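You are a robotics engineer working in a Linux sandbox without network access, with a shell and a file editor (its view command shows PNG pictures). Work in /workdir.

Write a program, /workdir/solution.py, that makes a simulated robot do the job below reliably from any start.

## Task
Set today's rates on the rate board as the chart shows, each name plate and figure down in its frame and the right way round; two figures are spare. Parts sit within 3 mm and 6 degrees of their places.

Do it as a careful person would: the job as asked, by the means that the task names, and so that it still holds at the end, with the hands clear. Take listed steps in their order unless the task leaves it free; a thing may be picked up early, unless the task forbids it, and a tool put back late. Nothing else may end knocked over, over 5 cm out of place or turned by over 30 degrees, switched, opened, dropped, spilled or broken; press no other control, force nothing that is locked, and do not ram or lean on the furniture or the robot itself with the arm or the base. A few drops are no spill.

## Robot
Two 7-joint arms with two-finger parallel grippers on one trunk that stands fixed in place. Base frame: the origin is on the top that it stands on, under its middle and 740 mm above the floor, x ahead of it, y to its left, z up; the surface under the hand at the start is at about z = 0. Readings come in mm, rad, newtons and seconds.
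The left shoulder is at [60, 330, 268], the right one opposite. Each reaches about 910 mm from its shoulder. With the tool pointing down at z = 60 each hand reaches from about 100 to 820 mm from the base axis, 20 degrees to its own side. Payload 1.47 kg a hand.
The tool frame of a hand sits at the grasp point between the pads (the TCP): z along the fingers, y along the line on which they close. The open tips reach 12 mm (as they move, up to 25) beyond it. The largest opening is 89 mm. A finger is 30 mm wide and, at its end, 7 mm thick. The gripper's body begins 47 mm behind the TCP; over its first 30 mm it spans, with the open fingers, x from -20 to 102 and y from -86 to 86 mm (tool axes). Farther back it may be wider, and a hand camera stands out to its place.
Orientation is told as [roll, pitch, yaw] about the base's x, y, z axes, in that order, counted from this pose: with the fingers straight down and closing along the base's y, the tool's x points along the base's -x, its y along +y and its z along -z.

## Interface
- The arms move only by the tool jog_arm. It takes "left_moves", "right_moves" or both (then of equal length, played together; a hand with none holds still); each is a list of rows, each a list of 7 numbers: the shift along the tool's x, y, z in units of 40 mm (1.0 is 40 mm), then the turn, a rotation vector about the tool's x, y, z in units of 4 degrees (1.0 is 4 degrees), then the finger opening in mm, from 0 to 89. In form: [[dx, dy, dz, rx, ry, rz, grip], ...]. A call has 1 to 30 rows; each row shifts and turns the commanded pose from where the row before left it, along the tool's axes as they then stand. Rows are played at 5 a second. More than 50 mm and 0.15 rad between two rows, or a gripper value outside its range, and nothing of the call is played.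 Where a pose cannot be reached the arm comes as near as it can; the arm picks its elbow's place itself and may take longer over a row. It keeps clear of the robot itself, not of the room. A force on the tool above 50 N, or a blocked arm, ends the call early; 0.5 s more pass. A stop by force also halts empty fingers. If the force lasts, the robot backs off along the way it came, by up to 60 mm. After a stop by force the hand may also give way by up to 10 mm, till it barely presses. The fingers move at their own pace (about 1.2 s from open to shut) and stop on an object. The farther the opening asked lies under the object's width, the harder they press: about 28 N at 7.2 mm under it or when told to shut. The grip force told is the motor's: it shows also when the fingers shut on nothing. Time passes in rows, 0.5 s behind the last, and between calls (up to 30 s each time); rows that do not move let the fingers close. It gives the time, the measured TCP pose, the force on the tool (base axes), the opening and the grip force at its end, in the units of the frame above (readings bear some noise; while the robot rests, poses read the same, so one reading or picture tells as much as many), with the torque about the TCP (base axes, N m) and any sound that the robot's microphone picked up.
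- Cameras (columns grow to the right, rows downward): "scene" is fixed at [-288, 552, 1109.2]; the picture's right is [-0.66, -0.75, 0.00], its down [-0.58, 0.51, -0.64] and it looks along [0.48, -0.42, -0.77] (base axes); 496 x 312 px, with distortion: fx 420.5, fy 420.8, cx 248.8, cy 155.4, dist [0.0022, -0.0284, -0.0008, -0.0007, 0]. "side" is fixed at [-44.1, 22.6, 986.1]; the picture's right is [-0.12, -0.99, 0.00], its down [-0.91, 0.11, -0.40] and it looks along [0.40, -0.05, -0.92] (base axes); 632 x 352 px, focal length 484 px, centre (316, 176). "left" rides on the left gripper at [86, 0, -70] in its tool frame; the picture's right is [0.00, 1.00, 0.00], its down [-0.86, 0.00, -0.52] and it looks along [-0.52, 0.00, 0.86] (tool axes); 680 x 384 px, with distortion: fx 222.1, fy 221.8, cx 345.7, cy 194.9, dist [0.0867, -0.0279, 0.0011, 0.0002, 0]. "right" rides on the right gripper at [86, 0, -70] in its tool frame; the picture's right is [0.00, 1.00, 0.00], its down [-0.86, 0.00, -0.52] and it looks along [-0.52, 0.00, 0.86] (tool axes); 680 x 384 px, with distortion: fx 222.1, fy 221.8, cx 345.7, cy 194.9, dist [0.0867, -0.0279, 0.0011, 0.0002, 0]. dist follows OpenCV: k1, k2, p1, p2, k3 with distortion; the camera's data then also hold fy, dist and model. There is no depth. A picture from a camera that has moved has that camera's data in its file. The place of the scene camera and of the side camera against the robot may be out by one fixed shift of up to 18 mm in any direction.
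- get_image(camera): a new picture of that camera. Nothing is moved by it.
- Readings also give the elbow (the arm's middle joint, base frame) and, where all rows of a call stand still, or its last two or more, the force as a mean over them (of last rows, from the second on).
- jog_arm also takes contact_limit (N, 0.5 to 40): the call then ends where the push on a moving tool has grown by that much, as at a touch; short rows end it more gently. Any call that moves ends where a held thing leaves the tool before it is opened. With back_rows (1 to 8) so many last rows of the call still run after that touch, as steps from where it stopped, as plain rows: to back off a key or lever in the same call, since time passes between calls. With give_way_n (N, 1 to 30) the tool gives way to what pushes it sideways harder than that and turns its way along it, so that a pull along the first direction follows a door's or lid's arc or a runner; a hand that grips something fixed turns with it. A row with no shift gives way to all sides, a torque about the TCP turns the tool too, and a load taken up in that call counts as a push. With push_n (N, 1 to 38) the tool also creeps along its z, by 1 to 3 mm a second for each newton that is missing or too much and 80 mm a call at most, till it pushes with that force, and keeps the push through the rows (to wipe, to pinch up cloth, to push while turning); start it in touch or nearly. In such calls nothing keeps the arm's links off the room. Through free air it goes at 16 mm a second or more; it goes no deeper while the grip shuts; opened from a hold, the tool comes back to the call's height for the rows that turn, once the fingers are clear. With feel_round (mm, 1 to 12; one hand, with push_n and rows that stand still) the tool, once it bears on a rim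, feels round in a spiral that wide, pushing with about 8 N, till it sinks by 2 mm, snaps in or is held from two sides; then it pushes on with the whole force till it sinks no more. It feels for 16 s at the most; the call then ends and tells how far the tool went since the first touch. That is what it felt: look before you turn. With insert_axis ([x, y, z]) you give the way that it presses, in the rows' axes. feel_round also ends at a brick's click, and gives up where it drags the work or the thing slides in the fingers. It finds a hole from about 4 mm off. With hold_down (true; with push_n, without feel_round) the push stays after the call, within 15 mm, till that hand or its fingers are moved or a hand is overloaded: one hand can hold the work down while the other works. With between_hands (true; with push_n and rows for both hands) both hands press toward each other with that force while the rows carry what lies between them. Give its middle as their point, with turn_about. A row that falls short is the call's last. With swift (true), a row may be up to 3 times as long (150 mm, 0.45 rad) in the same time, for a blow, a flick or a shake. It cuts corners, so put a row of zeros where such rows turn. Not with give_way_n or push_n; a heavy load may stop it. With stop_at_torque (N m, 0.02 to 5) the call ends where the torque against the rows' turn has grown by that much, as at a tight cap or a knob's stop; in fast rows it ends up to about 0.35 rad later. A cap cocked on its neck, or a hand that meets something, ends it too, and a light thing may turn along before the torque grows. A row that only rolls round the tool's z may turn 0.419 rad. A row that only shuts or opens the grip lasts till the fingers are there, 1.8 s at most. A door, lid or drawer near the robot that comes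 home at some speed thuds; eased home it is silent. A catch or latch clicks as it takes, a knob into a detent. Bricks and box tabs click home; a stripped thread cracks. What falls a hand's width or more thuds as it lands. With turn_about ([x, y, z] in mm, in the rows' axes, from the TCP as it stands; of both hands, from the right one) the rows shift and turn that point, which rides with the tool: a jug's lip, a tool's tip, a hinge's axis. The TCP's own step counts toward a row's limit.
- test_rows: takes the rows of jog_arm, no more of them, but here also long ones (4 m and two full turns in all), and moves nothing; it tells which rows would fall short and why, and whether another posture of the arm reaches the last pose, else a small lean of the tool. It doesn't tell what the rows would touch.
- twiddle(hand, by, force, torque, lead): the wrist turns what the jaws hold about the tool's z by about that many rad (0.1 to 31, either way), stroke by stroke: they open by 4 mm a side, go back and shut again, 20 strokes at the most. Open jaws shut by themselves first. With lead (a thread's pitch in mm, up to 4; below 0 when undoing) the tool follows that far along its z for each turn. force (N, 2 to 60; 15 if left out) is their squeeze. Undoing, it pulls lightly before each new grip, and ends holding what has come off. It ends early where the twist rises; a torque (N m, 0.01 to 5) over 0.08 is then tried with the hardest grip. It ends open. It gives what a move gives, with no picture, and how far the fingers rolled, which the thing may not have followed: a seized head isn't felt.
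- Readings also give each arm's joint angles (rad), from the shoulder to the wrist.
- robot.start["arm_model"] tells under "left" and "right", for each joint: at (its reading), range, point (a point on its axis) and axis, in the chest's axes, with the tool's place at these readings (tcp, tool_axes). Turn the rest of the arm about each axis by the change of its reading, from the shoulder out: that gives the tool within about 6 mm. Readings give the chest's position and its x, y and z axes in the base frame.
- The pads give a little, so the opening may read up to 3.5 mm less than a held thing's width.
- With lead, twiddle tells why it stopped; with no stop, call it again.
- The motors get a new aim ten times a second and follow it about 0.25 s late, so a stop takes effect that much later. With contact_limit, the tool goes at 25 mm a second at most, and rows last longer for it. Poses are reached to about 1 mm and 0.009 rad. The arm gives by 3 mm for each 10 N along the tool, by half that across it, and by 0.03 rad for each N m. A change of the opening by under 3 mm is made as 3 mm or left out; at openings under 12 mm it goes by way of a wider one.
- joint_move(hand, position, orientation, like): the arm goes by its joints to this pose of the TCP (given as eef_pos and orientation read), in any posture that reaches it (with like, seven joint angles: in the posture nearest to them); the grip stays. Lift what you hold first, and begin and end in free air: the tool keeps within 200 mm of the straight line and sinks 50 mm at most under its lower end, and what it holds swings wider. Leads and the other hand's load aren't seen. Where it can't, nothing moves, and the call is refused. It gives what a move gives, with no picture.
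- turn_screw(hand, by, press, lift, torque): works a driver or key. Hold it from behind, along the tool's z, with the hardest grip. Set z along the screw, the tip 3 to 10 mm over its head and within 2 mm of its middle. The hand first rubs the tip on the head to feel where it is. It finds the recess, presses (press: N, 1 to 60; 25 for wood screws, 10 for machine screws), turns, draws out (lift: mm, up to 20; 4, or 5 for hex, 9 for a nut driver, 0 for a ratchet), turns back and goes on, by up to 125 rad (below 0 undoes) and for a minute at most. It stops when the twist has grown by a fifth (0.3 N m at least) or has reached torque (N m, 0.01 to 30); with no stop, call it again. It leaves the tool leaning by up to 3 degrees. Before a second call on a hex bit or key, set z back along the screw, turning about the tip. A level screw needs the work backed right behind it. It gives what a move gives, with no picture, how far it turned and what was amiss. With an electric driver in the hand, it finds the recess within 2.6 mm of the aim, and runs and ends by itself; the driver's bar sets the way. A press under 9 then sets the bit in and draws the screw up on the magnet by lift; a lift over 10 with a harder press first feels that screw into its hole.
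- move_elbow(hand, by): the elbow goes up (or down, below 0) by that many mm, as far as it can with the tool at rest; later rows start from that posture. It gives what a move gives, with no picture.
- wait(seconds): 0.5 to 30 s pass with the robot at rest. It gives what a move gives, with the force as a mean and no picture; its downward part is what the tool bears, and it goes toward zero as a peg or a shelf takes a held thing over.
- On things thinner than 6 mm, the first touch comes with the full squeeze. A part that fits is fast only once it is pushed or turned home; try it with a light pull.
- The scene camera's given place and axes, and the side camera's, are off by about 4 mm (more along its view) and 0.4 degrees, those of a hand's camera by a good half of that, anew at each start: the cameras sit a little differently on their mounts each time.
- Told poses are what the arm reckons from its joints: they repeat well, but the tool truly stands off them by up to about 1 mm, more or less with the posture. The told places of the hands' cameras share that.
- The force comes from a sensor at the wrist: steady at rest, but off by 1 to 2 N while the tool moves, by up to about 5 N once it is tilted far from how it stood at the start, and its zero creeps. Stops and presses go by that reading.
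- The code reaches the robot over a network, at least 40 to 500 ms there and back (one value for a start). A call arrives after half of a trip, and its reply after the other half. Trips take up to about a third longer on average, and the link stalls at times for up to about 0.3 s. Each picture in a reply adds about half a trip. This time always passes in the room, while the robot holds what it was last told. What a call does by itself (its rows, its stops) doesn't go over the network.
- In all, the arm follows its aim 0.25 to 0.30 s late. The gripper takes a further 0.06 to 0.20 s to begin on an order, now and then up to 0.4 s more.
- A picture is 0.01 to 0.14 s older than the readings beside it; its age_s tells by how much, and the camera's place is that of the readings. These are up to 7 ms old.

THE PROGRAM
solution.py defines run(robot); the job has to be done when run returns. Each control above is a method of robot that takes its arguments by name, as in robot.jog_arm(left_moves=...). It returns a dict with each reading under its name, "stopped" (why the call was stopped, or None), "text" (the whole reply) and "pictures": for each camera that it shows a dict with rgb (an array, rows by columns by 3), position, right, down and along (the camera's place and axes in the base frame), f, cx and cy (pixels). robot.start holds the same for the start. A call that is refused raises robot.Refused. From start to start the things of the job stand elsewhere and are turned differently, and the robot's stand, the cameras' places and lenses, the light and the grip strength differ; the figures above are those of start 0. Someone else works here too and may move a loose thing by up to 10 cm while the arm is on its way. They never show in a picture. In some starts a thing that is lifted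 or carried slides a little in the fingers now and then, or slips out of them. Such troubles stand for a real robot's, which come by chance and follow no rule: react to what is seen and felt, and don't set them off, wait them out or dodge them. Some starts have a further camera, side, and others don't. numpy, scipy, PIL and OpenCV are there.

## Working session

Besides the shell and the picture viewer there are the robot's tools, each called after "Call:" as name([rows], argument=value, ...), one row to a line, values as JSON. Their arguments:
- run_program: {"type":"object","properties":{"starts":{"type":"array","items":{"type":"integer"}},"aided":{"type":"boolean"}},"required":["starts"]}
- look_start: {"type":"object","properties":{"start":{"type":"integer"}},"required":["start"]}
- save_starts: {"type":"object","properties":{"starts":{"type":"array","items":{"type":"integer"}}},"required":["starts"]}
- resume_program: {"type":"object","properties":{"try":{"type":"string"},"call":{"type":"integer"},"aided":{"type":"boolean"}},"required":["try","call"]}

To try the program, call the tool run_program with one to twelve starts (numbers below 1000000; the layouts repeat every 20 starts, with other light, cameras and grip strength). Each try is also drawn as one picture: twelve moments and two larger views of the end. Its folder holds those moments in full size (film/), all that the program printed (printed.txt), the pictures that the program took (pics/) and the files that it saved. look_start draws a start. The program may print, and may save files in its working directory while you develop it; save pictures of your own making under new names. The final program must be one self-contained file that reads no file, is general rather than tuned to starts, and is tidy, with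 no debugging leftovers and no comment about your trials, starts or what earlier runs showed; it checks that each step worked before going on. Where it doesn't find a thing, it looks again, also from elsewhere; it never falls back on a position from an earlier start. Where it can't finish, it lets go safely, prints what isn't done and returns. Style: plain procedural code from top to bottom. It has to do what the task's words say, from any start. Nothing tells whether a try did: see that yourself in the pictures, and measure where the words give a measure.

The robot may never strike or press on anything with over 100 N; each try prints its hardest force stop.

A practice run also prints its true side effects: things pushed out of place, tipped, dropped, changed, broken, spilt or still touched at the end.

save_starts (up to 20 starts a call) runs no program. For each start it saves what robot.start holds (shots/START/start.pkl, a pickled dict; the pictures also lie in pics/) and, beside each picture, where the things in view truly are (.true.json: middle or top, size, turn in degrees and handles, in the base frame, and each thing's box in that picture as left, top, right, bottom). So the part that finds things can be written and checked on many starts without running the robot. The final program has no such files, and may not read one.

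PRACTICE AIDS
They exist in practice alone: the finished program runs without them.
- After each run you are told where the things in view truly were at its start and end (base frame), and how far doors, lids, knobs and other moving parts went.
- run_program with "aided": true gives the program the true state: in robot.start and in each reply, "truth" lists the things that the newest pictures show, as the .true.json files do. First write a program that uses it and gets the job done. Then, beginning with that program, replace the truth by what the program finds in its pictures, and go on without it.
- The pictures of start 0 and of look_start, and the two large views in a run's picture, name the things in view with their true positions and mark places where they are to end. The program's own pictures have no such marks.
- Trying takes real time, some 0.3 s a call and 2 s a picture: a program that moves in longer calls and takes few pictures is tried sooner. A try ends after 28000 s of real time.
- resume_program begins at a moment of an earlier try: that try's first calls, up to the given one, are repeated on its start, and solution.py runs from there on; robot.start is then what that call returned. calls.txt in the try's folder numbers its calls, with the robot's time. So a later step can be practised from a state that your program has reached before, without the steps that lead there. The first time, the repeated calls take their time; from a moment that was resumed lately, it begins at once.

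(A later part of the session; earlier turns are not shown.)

Call:
run_program(starts=[2000,3122,4244,5365,6490,7613,8736,9859,10972,12101,13217,14338])

```text
start 2000: the program ran to its end; ended at 622 s after 407 calls; force stops 0; side effects: none; picture: runs/021_start2000/film.png
truly, at the start (base frame, mm): rate board middle [333.0, 30.0, 11.0], turned -90.0 degrees; roasted gram plate middle [304.0, 302.0, 13.0], turned -88.0 degrees; ratlami sev plate middle [246.0, 309.0, 13.0], turned -92.0 degrees; aloo sev plate middle [420.0, 303.0, 13.0], turned -89.0 degrees; gathiya plate middle [362.0, 307.0, 13.0], turned -91.0 degrees; figure one tile middle [362.0, -265.0, 13.0], turned -88.0 degrees; figure six tile middle [246.0, -327.0, 13.0], turned -83.0 degrees; figure two tile middle [420.0, -203.0, 13.0], turned -85.0 degrees; figure seven tile middle [173.0, -312.0, 9.0], turned -172.0 degrees; figure two tile middle [304.0, -327.0, 13.0], turned -94.0 degrees; figure four tile middle [420.0, -265.0, 13.0], turned -83.0 degrees; figure three tile middle [304.0, -203.0, 13.0], turned -99.0 degrees; figure five tile middle [362.0, -327.0, 13.0], turned -84.0 degrees; rate chart middle [628.0, 30.0, 132.0], turned -90.0 degrees; figure tray middle [333.0, -265.0, 7.0], turned -90.0 degrees; figure eight tile middle [304.0, -265.0, 13.0], turned -85.0 degrees
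truly, at the end (base frame, mm): rate board middle [333.0, 30.0, 11.0], turned -90.0 degrees; roasted gram plate middle [405.0, 98.0, 25.0], turned -90.0 degrees; ratlami sev plate middle [347.0, 98.0, 25.0], turned -90.0 degrees; aloo sev plate middle [289.0, 98.0, 25.0], turned -90.0 degrees; gathiya plate middle [230.0, 98.0, 25.0], turned -90.0 degrees; figure one tile middle [406.0, -26.0, 25.0], turned -90.0 degrees; figure six tile middle [405.0, -80.0, 25.0], turned -90.0 degrees; figure two tile middle [347.0, -26.0, 25.0], turned -90.0 degrees; figure seven tile middle [347.0, -80.0, 25.0], turned -90.0 degrees; figure two tile middle [289.0, -26.0, 25.0], turned -90.0 degrees; figure four tile middle [289.0, -80.0, 25.0], turned -90.0 degrees; figure three tile middle [231.0, -26.0, 25.0], turned -90.0 degrees; figure five tile middle [231.0, -80.0, 25.0], turned -90.0 degrees; name plate tray middle [333.0, 305.0, 7.0], turned -90.0 degrees; figure eight tile middle [304.0, -265.0, 13.0], turned -85.0 degrees; figure tray middle [333.0, -265.0, 7.0], turned -90.0 degrees
The rates are set as the chart shows.

start 3122: the program ran to its end; ended at 604 s after 390 calls; force stops 0; side effects: none; picture: runs/021_start3122/film.png
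truly, at the start (base frame, mm): rate board middle [283.0, 30.0, 11.0], turned -90.0 degrees; roasted gram plate middle [247.0, 334.0, 13.0], turned -86.0 degrees; ratlami sev plate middle [189.0, 340.0, 13.0], turned -90.0 degrees; aloo sev plate middle [363.0, 339.0, 13.0], turned -87.0 degrees; gathiya plate middle [305.0, 341.0, 13.0], turned -89.0 degrees; figure one tile middle [312.0, -265.0, 13.0], turned -88.0 degrees; figure six tile middle [189.0, -350.0, 13.0], turned -82.0 degrees; figure two tile middle [370.0, -203.0, 13.0], turned -85.0 degrees; figure seven tile middle [196.0, -203.0, 13.0], turned -95.0 degrees; figure two tile middle [254.0, -327.0, 13.0], turned -94.0 degrees; figure four tile middle [370.0, -265.0, 13.0], turned -83.0 degrees; figure three tile middle [254.0, -203.0, 13.0], turned -99.0 degrees; figure five tile middle [312.0, -327.0, 13.0], turned -84.0 degrees; rate chart middle [578.0, 30.0, 132.0], turned -90.0 degrees; figure tray middle [283.0, -265.0, 7.0], turned -90.0 degrees; figure eight tile middle [254.0, -265.0, 13.0], turned -85.0 degrees
truly, at the end (base frame, mm): rate board middle [283.0, 30.0, 11.0], turned -90.0 degrees; roasted gram plate middle [354.0, 99.0, 25.0], turned -90.0 degrees; ratlami sev plate middle [296.0, 98.0, 25.0], turned -90.0 degrees; aloo sev plate middle [239.0, 97.0, 25.0], turned -90.0 degrees; gathiya plate middle [181.0, 99.0, 25.0], turned -90.0 degrees; figure one tile middle [355.0, -25.0, 25.0], turned -90.0 degrees; figure six tile middle [356.0, -79.0, 25.0], turned -90.0 degrees; figure two tile middle [297.0, -26.0, 25.0], turned -91.0 degrees; figure seven tile middle [297.0, -79.0, 25.0], turned -90.0 degrees; figure two tile middle [239.0, -26.0, 25.0], turned -90.0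 degrees; figure four tile middle [239.0, -81.0, 25.0], turned -90.0 degrees; figure three tile middle [181.0, -26.0, 25.0], turned -90.0 degrees; figure five tile middle [181.0, -79.0, 25.0], turned -90.0 degrees; name plate tray middle [276.0, 338.0, 7.0], turned -88.0 degrees; figure eight tile middle [254.0, -265.0, 13.0], turned -85.0 degrees; figure tray middle [283.0, -265.0, 7.0], turned -90.0 degrees
The rates are set as the chart shows.

start 4244: the program ran to its end; ended at 615 s after 486 calls; force stops 0; side effects: none; picture: runs/021_start4244/film.png
truly, at the start (base frame, mm): rate board middle [283.0, 130.0, 11.0], turned -90.0 degrees; roasted gram plate middle [254.0, 402.0, 13.0], turned -88.0 degrees; ratlami sev plate middle [196.0, 409.0, 13.0], turned -92.0 degrees; aloo sev plate middle [370.0, 403.0, 13.0], turned -89.0 degrees; gathiya plate middle [312.0, 407.0, 13.0], turned -91.0 degrees; figure one tile middle [312.0, -165.0, 13.0], turned -88.0 degrees; figure six tile middle [123.0, -193.0, 9.0], turned -160.0 degrees; figure two tile middle [370.0, -103.0, 13.0], turned -85.0 degrees; figure seven tile middle [196.0, -103.0, 13.0], turned -95.0 degrees; figure two tile middle [119.0, -132.0, 9.0], turned 108.0 degrees; figure four tile middle [370.0, -165.0, 13.0], turned -83.0 degrees; figure three tile middle [254.0, -103.0, 13.0], turned -99.0 degrees; figure five tile middle [312.0, -227.0, 13.0], turned -84.0 degrees; figure tray middle [283.0, -165.0, 7.0], turned -90.0 degrees; figure eight tile middle [254.0, -165.0, 13.0], turned -85.0 degrees; rate chart middle [578.0, 130.0, 132.0], turned -90.0 degrees
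truly, at the end (base frame, mm): rate board middle [283.0, 130.0, 11.0], turned -90.0 degrees; roasted gram plate middle [355.0, 198.0, 25.0], turned -90.0 degrees; ratlami sev plate middle [297.0, 199.0, 25.0], turned -90.0 degrees; aloo sev plate middle [238.0, 199.0, 25.0], turned -90.0 degrees; gathiya plate middle [180.0, 198.0, 25.0], turned -90.0 degrees; figure one tile middle [355.0, 74.0, 25.0], turned -90.0 degrees; figure six tile middle [355.0, 21.0, 25.0], turned -90.0 degrees; figure two tile middle [297.0, 73.0, 25.0], turned -90.0 degrees; figure seven tile middle [297.0, 20.0, 25.0], turned -90.0 degrees; figure two tile middle [238.0, 74.0, 25.0], turned -90.0 degrees; figure four tile middle [240.0, 19.0, 25.0], turned -90.0 degrees; figure three tile middle [181.0, 75.0, 25.0], turned -90.0 degrees; figure five tile middle [182.0, 19.0, 25.0], turned -90.0 degrees; name plate tray middle [283.0, 405.0, 7.0], turned -90.0 degrees; figure eight tile middle [254.0, -165.0, 13.0], turned -85.0 degrees; figure tray middle [283.0, -165.0, 7.0], turned -90.0 degrees
"2" slipped out of the fingers.
The rates are set as the chart shows.

start 5365: the program ran to its end; ended at 590 s after 398 calls; force stops 0; side effects: none; picture: runs/021_start5365/film.png
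truly, at the start (base frame, mm): rate board middle [333.0, 80.0, 11.0], turned -90.0 degrees; roasted gram plate middle [304.0, 352.0, 13.0], turned -88.0 degrees; ratlami sev plate middle [246.0, 359.0, 13.0], turned -92.0 degrees; aloo sev plate middle [420.0, 353.0, 13.0], turned -89.0 degrees; gathiya plate middle [362.0, 357.0, 13.0], turned -91.0 degrees; figure one tile middle [368.0, -230.0, 13.0], turned -86.0 degrees; figure six tile middle [169.0, -194.0, 9.0], turned -100.0 degrees; figure two tile middle [424.0, -166.0, 13.0], turned -83.0 degrees; figure seven tile middle [251.0, -171.0, 13.0], turned -93.0 degrees; figure two tile middle [285.0, -297.0, 13.0], turned -115.0 degrees; figure four tile middle [426.0, -228.0, 13.0], turned -82.0 degrees; figure three tile middle [308.0, -169.0, 13.0], turned -97.0 degrees; figure five tile middle [370.0, -292.0, 13.0], turned -83.0 degrees; rate chart middle [628.0, 80.0, 132.0], turned -90.0 degrees; figure eight tile middle [310.0, -231.0, 13.0], turned -83.0 degrees; figure tray middle [339.0, -231.0, 7.0], turned -88.0 degrees
truly, at the end (base frame, mm): rate board middle [333.0, 80.0, 11.0], turned -90.0 degrees; roasted gram plate middle [404.0, 149.0, 25.0], turned -90.0 degrees; ratlami sev plate middle [347.0, 148.0, 25.0], turned -90.0 degrees; aloo sev plate middle [289.0, 149.0, 25.0], turned -90.0 degrees; gathiya plate middle [232.0, 147.0, 25.0], turned -90.0 degrees; figure one tile middle [406.0, 25.0, 25.0], turned -90.0 degrees; figure six tile middle [406.0, -30.0, 25.0], turned -90.0 degrees; figure two tile middle [347.0, 24.0, 25.0], turned -90.0 degrees; figure seven tile middle [347.0, -29.0, 25.0], turned -90.0 degrees; figure two tile middle [289.0, 25.0, 25.0], turned -90.0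 degrees; figure four tile middle [290.0, -31.0, 25.0], turned -90.0 degrees; figure three tile middle [231.0, 25.0, 25.0], turned -91.0 degrees; figure five tile middle [232.0, -30.0, 25.0], turned -90.0 degrees; name plate tray middle [333.0, 355.0, 7.0], turned -90.0 degrees; figure eight tile middle [310.0, -231.0, 13.0], turned -83.0 degrees; figure tray middle [339.0, -231.0, 7.0], turned -88.0 degrees
The rates are set as the chart shows.

start 6490: the program ran to its end; ended at 578 s after 389 calls; force stops 0; side effects: none; picture: runs/021_start6490/film.png
truly, at the start (base frame, mm): rate board middle [333.0, 80.0, 11.0], turned -90.0 degrees; roasted gram plate middle [301.0, 353.0, 13.0], turned -87.0 degrees; ratlami sev plate middle [243.0, 359.0, 13.0], turned -91.0 degrees; aloo sev plate middle [417.0, 356.0, 13.0], turned -88.0 degrees; gathiya plate middle [359.0, 359.0, 13.0], turned -90.0 degrees; figure one tile middle [362.0, -215.0, 13.0], turned -88.0 degrees; figure six tile middle [175.0, -216.0, 9.0], turned -147.0 degrees; figure two tile middle [420.0, -153.0, 13.0], turned -85.0 degrees; figure seven tile middle [225.0, -294.0, 13.0], turned 74.0 degrees; figure two tile middle [304.0, -277.0, 13.0], turned -94.0 degrees; figure four tile middle [420.0, -215.0, 13.0], turned -83.0 degrees; figure three tile middle [304.0, -153.0, 13.0], turned -99.0 degrees; figure five tile middle [362.0, -277.0, 13.0], turned -84.0 degrees; figure eight tile middle [304.0, -215.0, 13.0], turned -85.0 degrees; figure tray middle [333.0, -215.0, 7.0], turned -90.0 degrees; figure zero tile middle [246.0, -215.0, 13.0], turned -91.0 degrees
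truly, at the end (base frame, mm): rate board middle [333.0, 80.0, 11.0], turned -90.0 degrees; roasted gram plate middle [405.0, 148.0, 25.0], turned -90.0 degrees; ratlami sev plate middle [347.0, 149.0, 25.0], turned -90.0 degrees; aloo sev plate middle [288.0, 149.0, 25.0], turned -90.0 degrees; gathiya plate middle [231.0, 148.0, 25.0], turned -90.0 degrees; figure one tile middle [405.0, 23.0, 25.0], turned -90.0 degrees; figure six tile middle [405.0, -31.0, 25.0], turned -90.0 degrees; figure two tile middle [347.0, 25.0, 25.0], turned -90.0 degrees; figure seven tile middle [346.0, -29.0, 25.0], turned -90.0 degrees; figure two tile middle [288.0, 24.0, 25.0], turned -90.0 degrees; figure four tile middle [289.0, -30.0, 25.0], turned -90.0 degrees; figure three tile middle [230.0, 24.0, 25.0], turned -90.0 degrees; figure five tile middle [232.0, -31.0, 25.0], turned -90.0 degrees; name plate tray middle [330.0, 357.0, 7.0], turned -89.0 degrees; figure eight tile middle [304.0, -215.0, 13.0], turned -85.0 degrees; figure tray middle [333.0, -215.0, 7.0], turned -90.0 degrees
The rates are set as the chart shows.

start 7613: the program ran to its end; ended at 477 s after 381 calls; force stops 0; side effects: none; picture: runs/021_start7613/film.png
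truly, at the start (base frame, mm): rate board middle [333.0, 80.0, 11.0], turned -90.0 degrees; roasted gram plate middle [304.0, 352.0, 13.0], turned -88.0 degrees; ratlami sev plate middle [246.0, 359.0, 13.0], turned -92.0 degrees; aloo sev plate middle [420.0, 353.0, 13.0], turned -89.0 degrees; gathiya plate middle [362.0, 357.0, 13.0], turned -91.0 degrees; figure one tile middle [362.0, -215.0, 13.0], turned -88.0 degrees; figure six tile middle [246.0, -277.0, 13.0], turned -83.0 degrees; figure two tile middle [420.0, -153.0, 13.0], turned -85.0 degrees; figure seven tile middle [168.0, -244.0, 9.0], turned 79.0 degrees; figure two tile middle [304.0, -277.0, 13.0], turned -94.0 degrees; figure four tile middle [420.0, -215.0, 13.0], turned -83.0 degrees; figure three tile middle [304.0, -153.0, 13.0], turned -99.0 degrees; figure five tile middle [362.0, -277.0, 13.0], turned -84.0 degrees; rate chart middle [628.0, 80.0, 132.0], turned -90.0 degrees; figure eight tile middle [304.0, -215.0, 13.0], turned -85.0 degrees; figure tray middle [333.0, -215.0, 7.0], turned -90.0 degrees
truly, at the end (base frame, mm): rate board middle [333.0, 80.0, 11.0], turned -90.0 degrees; roasted gram plate middle [405.0, 149.0, 25.0], turned -90.0 degrees; ratlami sev plate middle [347.0, 148.0, 25.0], turned -90.0 degrees; aloo sev plate middle [288.0, 148.0, 25.0], turned -90.0 degrees; gathiya plate middle [231.0, 148.0, 25.0], turned -90.0 degrees; figure one tile middle [405.0, 24.0, 25.0], turned -90.0 degrees; figure six tile middle [405.0, -30.0, 25.0], turned -90.0 degrees; figure two tile middle [347.0, 24.0, 25.0], turned -90.0 degrees; figure seven tile middle [346.0, -30.0, 25.0], turned -90.0 degrees; figure two tile middle [289.0, 24.0, 25.0], turned -90.0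 degrees; figure four tile middle [288.0, -29.0, 25.0], turned -90.0 degrees; figure three tile middle [231.0, 24.0, 25.0], turned -90.0 degrees; figure five tile middle [232.0, -30.0, 25.0], turned -90.0 degrees; name plate tray middle [333.0, 355.0, 7.0], turned -90.0 degrees; figure eight tile middle [304.0, -215.0, 13.0], turned -85.0 degrees; figure tray middle [333.0, -215.0, 7.0], turned -90.0 degrees
The rates are set as the chart shows.

start 8736: the program ran to its end; ended at 500 s after 388 calls; force stops 0; side effects: none; picture: runs/021_start8736/film.png
truly, at the start (base frame, mm): rate board middle [338.0, 78.0, 11.0], turned -89.0 degrees; roasted gram plate middle [300.0, 360.0, 13.0], turned -87.0 degrees; ratlami sev plate middle [242.0, 367.0, 13.0], turned -91.0 degrees; aloo sev plate middle [416.0, 363.0, 13.0], turned -88.0 degrees; gathiya plate middle [358.0, 366.0, 13.0], turned -90.0 degrees; figure one tile middle [373.0, -247.0, 13.0], turned -92.0 degrees; figure six tile middle [169.0, -250.0, 9.0], turned 176.0 degrees; figure two tile middle [435.0, -189.0, 13.0], turned -89.0 degrees; figure seven tile middle [262.0, -177.0, 13.0], turned -99.0 degrees; figure two tile middle [311.0, -305.0, 13.0], turned -98.0 degrees; figure four tile middle [431.0, -251.0, 13.0], turned -87.0 degrees; figure three tile middle [320.0, -181.0, 13.0], turned -103.0 degrees; figure five tile middle [369.0, -309.0, 13.0], turned -88.0 degrees; figure eight tile middle [315.0, -243.0, 13.0], turned -89.0 degrees; figure tray middle [344.0, -245.0, 7.0], turned -94.0 degrees; figure zero tile middle [257.0, -239.0, 13.0], turned -95.0 degrees
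truly, at the end (base frame, mm): rate board middle [338.0, 78.0, 11.0], turned -89.0 degrees; roasted gram plate middle [409.0, 147.0, 25.0], turned -90.0 degrees; ratlami sev plate middle [350.0, 146.0, 25.0], turned -89.0 degrees; aloo sev plate middle [292.0, 145.0, 25.0], turned -89.0 degrees; gathiya plate middle [235.0, 145.0, 25.0], turned -89.0 degrees; figure one tile middle [410.0, 23.0, 25.0], turned -90.0 degrees; figure six tile middle [411.0, -31.0, 25.0], turned -90.0 degrees; figure two tile middle [352.0, 23.0, 25.0], turned -90.0 degrees; figure seven tile middle [352.0, -32.0, 25.0], turned -89.0 degrees; figure two tile middle [294.0, 22.0, 25.0], turned -90.0 degrees; figure four tile middle [294.0, -32.0, 25.0], turned -89.0 degrees; figure three tile middle [236.0, 22.0, 25.0], turned -89.0 degrees; figure five tile middle [237.0, -34.0, 25.0], turned -89.0 degrees; name plate tray middle [329.0, 364.0, 7.0], turned -89.0 degrees; figure eight tile middle [315.0, -243.0, 13.0], turned -89.0 degrees; figure tray middle [344.0, -245.0, 7.0], turned -94.0 degrees
The rates are set as the chart shows.

start 9859: the program ran to its end; ended at 508 s after 404 calls; force stops 0; side effects: none; picture: runs/021_start9859/film.png
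truly, at the start (base frame, mm): rate board middle [283.0, 30.0, 11.0], turned -90.0 degrees; roasted gram plate middle [254.0, 302.0, 13.0], turned -88.0 degrees; ratlami sev plate middle [196.0, 309.0, 13.0], turned -92.0 degrees; aloo sev plate middle [370.0, 303.0, 13.0], turned -89.0 degrees; gathiya plate middle [312.0, 307.0, 13.0], turned -91.0 degrees; figure one tile middle [312.0, -265.0, 13.0], turned -88.0 degrees; figure six tile middle [196.0, -327.0, 13.0], turned -83.0 degrees; figure two tile middle [370.0, -203.0, 13.0], turned -85.0 degrees; figure seven tile middle [121.0, -190.0, 9.0], turned -178.0 degrees; figure two tile middle [254.0, -327.0, 13.0], turned -94.0 degrees; figure four tile middle [370.0, -265.0, 13.0], turned -83.0 degrees; figure three tile middle [254.0, -203.0, 13.0], turned -99.0 degrees; figure five tile middle [312.0, -327.0, 13.0], turned -84.0 degrees; rate chart middle [578.0, 30.0, 132.0], turned -90.0 degrees; figure tray middle [283.0, -265.0, 7.0], turned -90.0 degrees; figure eight tile middle [254.0, -265.0, 13.0], turned -85.0 degrees
truly, at the end (base frame, mm): rate board middle [283.0, 30.0, 11.0], turned -90.0 degrees; roasted gram plate middle [355.0, 99.0, 25.0], turned -90.0 degrees; ratlami sev plate middle [297.0, 99.0, 25.0], turned -90.0 degrees; aloo sev plate middle [239.0, 98.0, 25.0], turned -90.0 degrees; gathiya plate middle [181.0, 99.0, 25.0], turned -90.0 degrees; figure one tile middle [355.0, -25.0, 25.0], turned -90.0 degrees; figure six tile middle [355.0, -80.0, 25.0], turned -90.0 degrees; figure two tile middle [297.0, -25.0, 25.0], turned -90.0 degrees; figure seven tile middle [297.0, -80.0, 25.0], turned -90.0 degrees; figure two tile middle [239.0, -25.0, 25.0], turned -90.0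 degrees; figure four tile middle [240.0, -80.0, 25.0], turned -90.0 degrees; figure three tile middle [182.0, -26.0, 25.0], turned -90.0 degrees; figure five tile middle [182.0, -80.0, 25.0], turned -90.0 degrees; name plate tray middle [283.0, 305.0, 7.0], turned -90.0 degrees; figure eight tile middle [254.0, -265.0, 13.0], turned -85.0 degrees; figure tray middle [283.0, -265.0, 7.0], turned -90.0 degrees
The rates are set as the chart shows.

start 10972: the program ran to its end; ended at 625 s after 443 calls; force stops 0; side effects: none; picture: runs/021_start10972/film.png
truly, at the start (base frame, mm): rate board middle [333.0, 30.0, 11.0], turned -90.0 degrees; roasted gram plate middle [299.0, 324.0, 13.0], turned -90.0 degrees; ratlami sev plate middle [241.0, 334.0, 13.0], turned -94.0 degrees; aloo sev plate middle [415.0, 320.0, 13.0], turned -91.0 degrees; gathiya plate middle [357.0, 327.0, 13.0], turned -93.0 degrees; figure one tile middle [362.0, -265.0, 13.0], turned -88.0 degrees; figure six tile middle [171.0, -298.0, 9.0], turned -125.0 degrees; figure two tile middle [420.0, -203.0, 13.0], turned -85.0 degrees; figure seven tile middle [246.0, -203.0, 13.0], turned -95.0 degrees; figure two tile middle [304.0, -327.0, 13.0], turned -94.0 degrees; figure four tile middle [420.0, -265.0, 13.0], turned -83.0 degrees; figure three tile middle [304.0, -203.0, 13.0], turned -99.0 degrees; figure five tile middle [362.0, -327.0, 13.0], turned -84.0 degrees; rate chart middle [628.0, 30.0, 132.0], turned -90.0 degrees; figure tray middle [333.0, -265.0, 7.0], turned -90.0 degrees; figure eight tile middle [304.0, -265.0, 13.0], turned -85.0 degrees
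truly, at the end (base frame, mm): rate board middle [333.0, 30.0, 11.0], turned -90.0 degrees; roasted gram plate middle [406.0, 98.0, 25.0], turned -90.0 degrees; ratlami sev plate middle [347.0, 98.0, 25.0], turned -90.0 degrees; aloo sev plate middle [289.0, 98.0, 25.0], turned -90.0 degrees; gathiya plate middle [231.0, 99.0, 25.0], turned -90.0 degrees; figure one tile middle [405.0, -27.0, 25.0], turned -90.0 degrees; figure six tile middle [405.0, -81.0, 25.0], turned -90.0 degrees; figure two tile middle [346.0, -26.0, 25.0], turned -90.0 degrees; figure seven tile middle [347.0, -79.0, 25.0], turned -90.0 degrees; figure two tile middle [289.0, -25.0, 25.0], turned -90.0 degrees; figure four tile middle [290.0, -80.0, 25.0], turned -90.0 degrees; figure three tile middle [231.0, -25.0, 25.0], turned -90.0 degrees; figure five tile middle [232.0, -80.0, 25.0], turned -90.0 degrees; name plate tray middle [328.0, 326.0, 7.0], turned -92.0 degrees; figure eight tile middle [304.0, -265.0, 13.0], turned -85.0 degrees; figure tray middle [333.0, -265.0, 7.0], turned -90.0 degrees
"Roasted Gram" slipped out of the fingers.
The rates are set as the chart shows.

start 12101: the program ran to its end; ended at 611 s after 439 calls; force stops 0; side effects: none; picture: runs/021_start12101/film.png
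truly, at the start (base frame, mm): rate board middle [333.0, 80.0, 11.0], turned -90.0 degrees; roasted gram plate middle [304.0, 352.0, 13.0], turned -88.0 degrees; ratlami sev plate middle [246.0, 359.0, 13.0], turned -92.0 degrees; aloo sev plate middle [420.0, 353.0, 13.0], turned -89.0 degrees; gathiya plate middle [362.0, 357.0, 13.0], turned -91.0 degrees; figure one tile middle [362.0, -215.0, 13.0], turned -88.0 degrees; figure six tile middle [177.0, -295.0, 9.0], turned 12.0 degrees; figure two tile middle [420.0, -153.0, 13.0], turned -85.0 degrees; figure seven tile middle [246.0, -153.0, 13.0], turned -95.0 degrees; figure two tile middle [285.0, -271.0, 13.0], turned 43.0 degrees; figure four tile middle [420.0, -215.0, 13.0], turned -83.0 degrees; figure three tile middle [304.0, -153.0, 13.0], turned -99.0 degrees; figure five tile middle [362.0, -277.0, 13.0], turned -84.0 degrees; rate chart middle [628.0, 80.0, 132.0], turned -90.0 degrees; figure tray middle [333.0, -215.0, 7.0], turned -90.0 degrees; figure eight tile middle [304.0, -215.0, 13.0], turned -85.0 degrees
truly, at the end (base frame, mm): rate board middle [333.0, 80.0, 11.0], turned -90.0 degrees; roasted gram plate middle [405.0, 148.0, 25.0], turned -90.0 degrees; ratlami sev plate middle [347.0, 148.0, 25.0], turned -90.0 degrees; aloo sev plate middle [289.0, 149.0, 25.0], turned -90.0 degrees; gathiya plate middle [230.0, 148.0, 25.0], turned -90.0 degrees; figure one tile middle [405.0, 24.0, 25.0], turned -90.0 degrees; figure six tile middle [404.0, -30.0, 25.0], turned -90.0 degrees; figure two tile middle [347.0, 25.0, 25.0], turned -90.0 degrees; figure seven tile middle [347.0, -29.0, 25.0], turned -90.0 degrees; figure two tile middle [289.0, 24.0, 25.0], turned -90.0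 degrees; figure four tile middle [289.0, -29.0, 25.0], turned -90.0 degrees; figure three tile middle [231.0, 24.0, 25.0], turned -89.0 degrees; figure five tile middle [232.0, -30.0, 25.0], turned -90.0 degrees; name plate tray middle [333.0, 355.0, 7.0], turned -90.0 degrees; figure eight tile middle [304.0, -215.0, 13.0], turned -85.0 degrees; figure tray middle [333.0, -215.0, 7.0], turned -90.0 degrees
"Gathiya" slipped out of the fingers.
The rates are set as the chart shows.

start 13217: the program ran to its end; ended at 601 s after 447 calls; force stops 0; side effects: none; picture: runs/021_start13217/film.png
truly, at the start (base frame, mm): rate board middle [333.0, 80.0, 11.0], turned -90.0 degrees; roasted gram plate middle [304.0, 352.0, 13.0], turned -88.0 degrees; ratlami sev plate middle [246.0, 359.0, 13.0], turned -92.0 degrees; aloo sev plate middle [420.0, 353.0, 13.0], turned -89.0 degrees; gathiya plate middle [362.0, 357.0, 13.0], turned -91.0 degrees; figure one tile middle [367.0, -228.0, 13.0], turned -88.0 degrees; figure six tile middle [251.0, -288.0, 13.0], turned -84.0 degrees; figure two tile middle [426.0, -166.0, 13.0], turned -86.0 degrees; figure seven tile middle [252.0, -164.0, 13.0], turned -96.0 degrees; figure two tile middle [169.0, -226.0, 9.0], turned -60.0 degrees; figure four tile middle [425.0, -228.0, 13.0], turned -84.0 degrees; figure three tile middle [310.0, -165.0, 13.0], turned -100.0 degrees; figure five tile middle [367.0, -290.0, 13.0], turned -85.0 degrees; rate chart middle [628.0, 80.0, 132.0], turned -90.0 degrees; figure eight tile middle [309.0, -227.0, 13.0], turned -85.0 degrees; figure tray middle [338.0, -227.0, 7.0], turned -91.0 degrees
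truly, at the end (base frame, mm): rate board middle [333.0, 80.0, 11.0], turned -90.0 degrees; roasted gram plate middle [404.0, 148.0, 25.0], turned -90.0 degrees; ratlami sev plate middle [347.0, 148.0, 25.0], turned -90.0 degrees; aloo sev plate middle [289.0, 148.0, 25.0], turned -90.0 degrees; gathiya plate middle [230.0, 148.0, 25.0], turned -90.0 degrees; figure one tile middle [405.0, 24.0, 25.0], turned -90.0 degrees; figure six tile middle [406.0, -30.0, 25.0], turned -90.0 degrees; figure two tile middle [347.0, 23.0, 25.0], turned -90.0 degrees; figure seven tile middle [347.0, -30.0, 25.0], turned -90.0 degrees; figure two tile middle [289.0, 25.0, 25.0], turned -90.0 degrees; figure four tile middle [289.0, -30.0, 25.0], turned -91.0 degrees; figure three tile middle [230.0, 24.0, 25.0], turned -90.0 degrees; figure five tile middle [231.0, -30.0, 25.0], turned -90.0 degrees; name plate tray middle [333.0, 355.0, 7.0], turned -90.0 degrees; figure eight tile middle [309.0, -227.0, 13.0], turned -85.0 degrees; figure tray middle [338.0, -227.0, 7.0], turned -91.0 degrees
The rates are set as the chart shows.

start 14338: the program ran to its end; ended at 525 s after 414 calls; force stops 0; side effects: none; picture: runs/021_start14338/film.png
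truly, at the start (base frame, mm): rate board middle [333.0, 130.0, 11.0], turned -90.0 degrees; roasted gram plate middle [304.0, 402.0, 13.0], turned -88.0 degrees; ratlami sev plate middle [246.0, 409.0, 13.0], turned -92.0 degrees; aloo sev plate middle [420.0, 403.0, 13.0], turned -89.0 degrees; gathiya plate middle [362.0, 407.0, 13.0], turned -91.0 degrees; figure one tile middle [362.0, -165.0, 13.0], turned -88.0 degrees; figure six tile middle [172.0, -188.0, 9.0], turned 4.0 degrees; figure two tile middle [420.0, -103.0, 13.0], turned -85.0 degrees; figure seven tile middle [246.0, -103.0, 13.0], turned -95.0 degrees; figure two tile middle [288.0, -235.0, 13.0], turned -29.0 degrees; figure four tile middle [420.0, -165.0, 13.0], turned -83.0 degrees; figure three tile middle [304.0, -103.0, 13.0], turned -99.0 degrees; figure five tile middle [362.0, -227.0, 13.0], turned -84.0 degrees; rate chart middle [628.0, 130.0, 132.0], turned -90.0 degrees; figure eight tile middle [304.0, -165.0, 13.0], turned -85.0 degrees; figure tray middle [333.0, -165.0, 7.0], turned -90.0 degrees
truly, at the end (base frame, mm): rate board middle [333.0, 130.0, 11.0], turned -90.0 degrees; roasted gram plate middle [404.0, 198.0, 25.0], turned -90.0 degrees; ratlami sev plate middle [348.0, 199.0, 25.0], turned -90.0 degrees; aloo sev plate middle [289.0, 197.0, 25.0], turned -90.0 degrees; gathiya plate middle [231.0, 197.0, 25.0], turned -90.0 degrees; figure one tile middle [405.0, 74.0, 25.0], turned -89.0 degrees; figure six tile middle [405.0, 20.0, 25.0], turned -90.0 degrees; figure two tile middle [347.0, 73.0, 25.0], turned -90.0 degrees; figure seven tile middle [347.0, 19.0, 25.0], turned -90.0 degrees; figure two tile middle [289.0, 74.0, 25.0], turned -91.0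 degrees; figure four tile middle [290.0, 20.0, 25.0], turned -90.0 degrees; figure three tile middle [231.0, 74.0, 25.0], turned -90.0 degrees; figure five tile middle [232.0, 21.0, 25.0], turned -90.0 degrees; name plate tray middle [333.0, 405.0, 7.0], turned -90.0 degrees; figure eight tile middle [304.0, -165.0, 13.0], turned -85.0 degrees; figure tray middle [333.0, -165.0, 7.0], turned -90.0 degrees
The rates are set as the chart shows.
```

```bash
cd /workdir && cmp solution.py dev/final_v5.py && echo same && wc -l solution.py && python3 -m py_compile solution.py && echo compiles && grep -nE "open\(|np\.load|pickle|imread|imwrite|truth" solution.py; ls runs | tail -30; for d in runs/021_start*; do echo "== $d"; cat $d/printed.txt | tail -8; done
```

```text
same
1370 solution.py
compiles
017_start0
017_start2
017_start7
018_start2
019_start101
019_start1055
019_start1172
019_start1287
019_start223
019_start346
019_start469
019_start574
019_start697
019_start718
019_start828
019_start931
020_start15
020_start4
021_start10972
021_start12101
021_start13217
021_start14338
021_start2000
021_start3122
021_start4244
021_start5365
021_start6490
021_start7613
021_start8736
021_start9859
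== runs/021_start10972
"Roasted Gram" slipped out of the fingers.
The rates are set as the chart shows.
== runs/021_start12101
"Gathiya" slipped out of the fingers.
The rates are set as the chart shows.
== runs/021_start13217
The rates are set as the chart shows.
== runs/021_start14338
The rates are set as the chart shows.
== runs/021_start2000
The rates are set as the chart shows.
== runs/021_start3122
The rates are set as the chart shows.
== runs/021_start4244
"2" slipped out of the fingers.
The rates are set as the chart shows.
== runs/021_start5365
The rates are set as the chart shows.
== runs/021_start6490
The rates are set as the chart shows.
== runs/021_start7613
The rates are set as the chart shows.
== runs/021_start8736
The rates are set as the chart shows.
== runs/021_start9859
The rates are set as the chart shows.
```

```bash
cd /workdir && ls runs/021_start4244 runs/021_start4244/film
```

```text
runs/021_start4244:
calls.txt
film
film.png
pics
printed.txt
solution.py

runs/021_start4244/film:
00_0s.png
01_24s.png
02_63s.png
03_84s.png
04_112s.png
05_140s.png
06_200s.png
07_254s.png
08_315s.png
09_388s.png
10_534s.png
11_615s.png
```

View /workdir/runs/021_start4244/film.png

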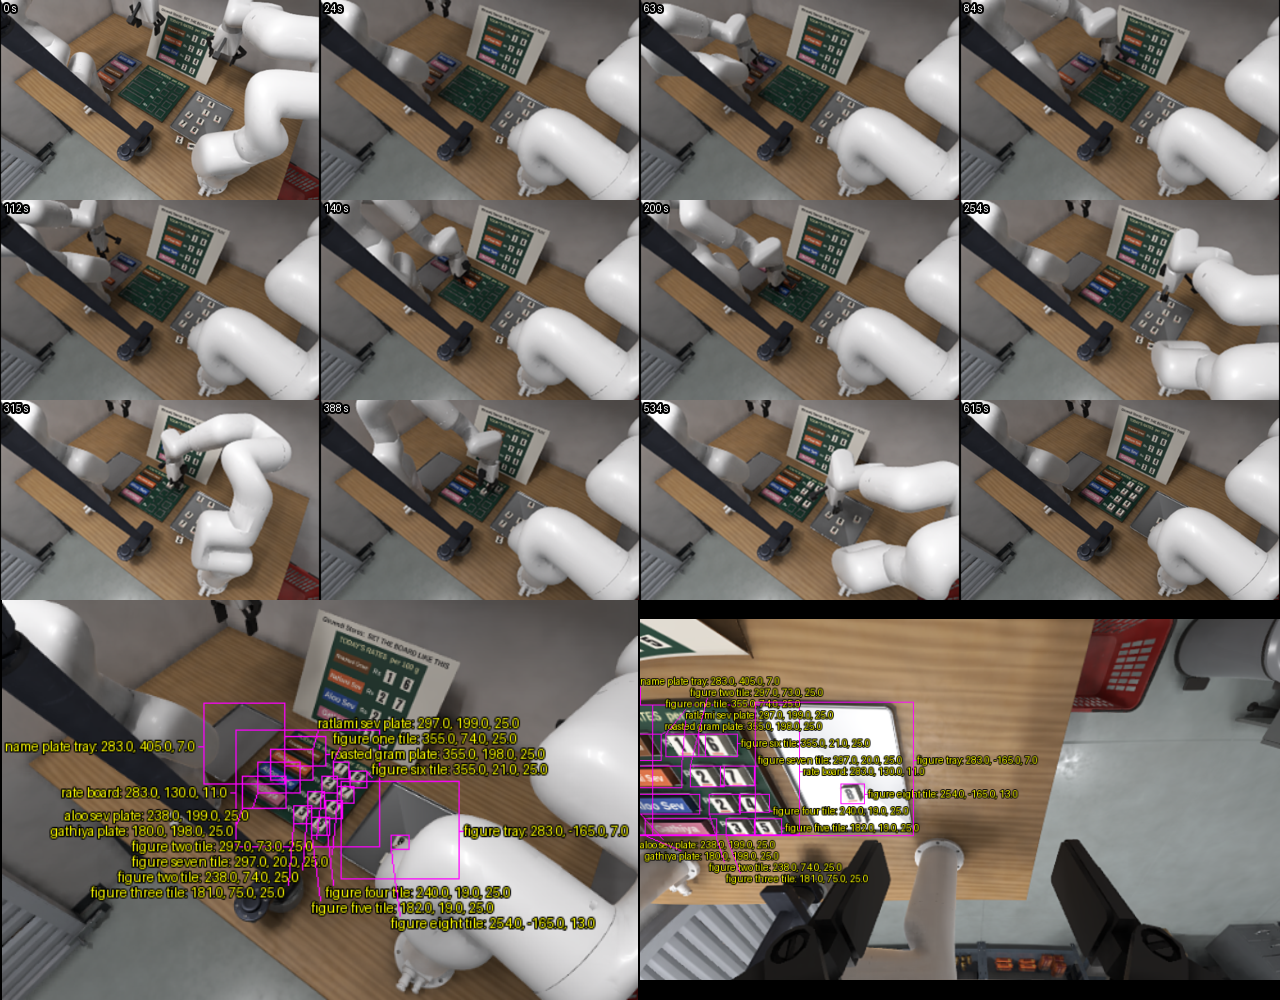

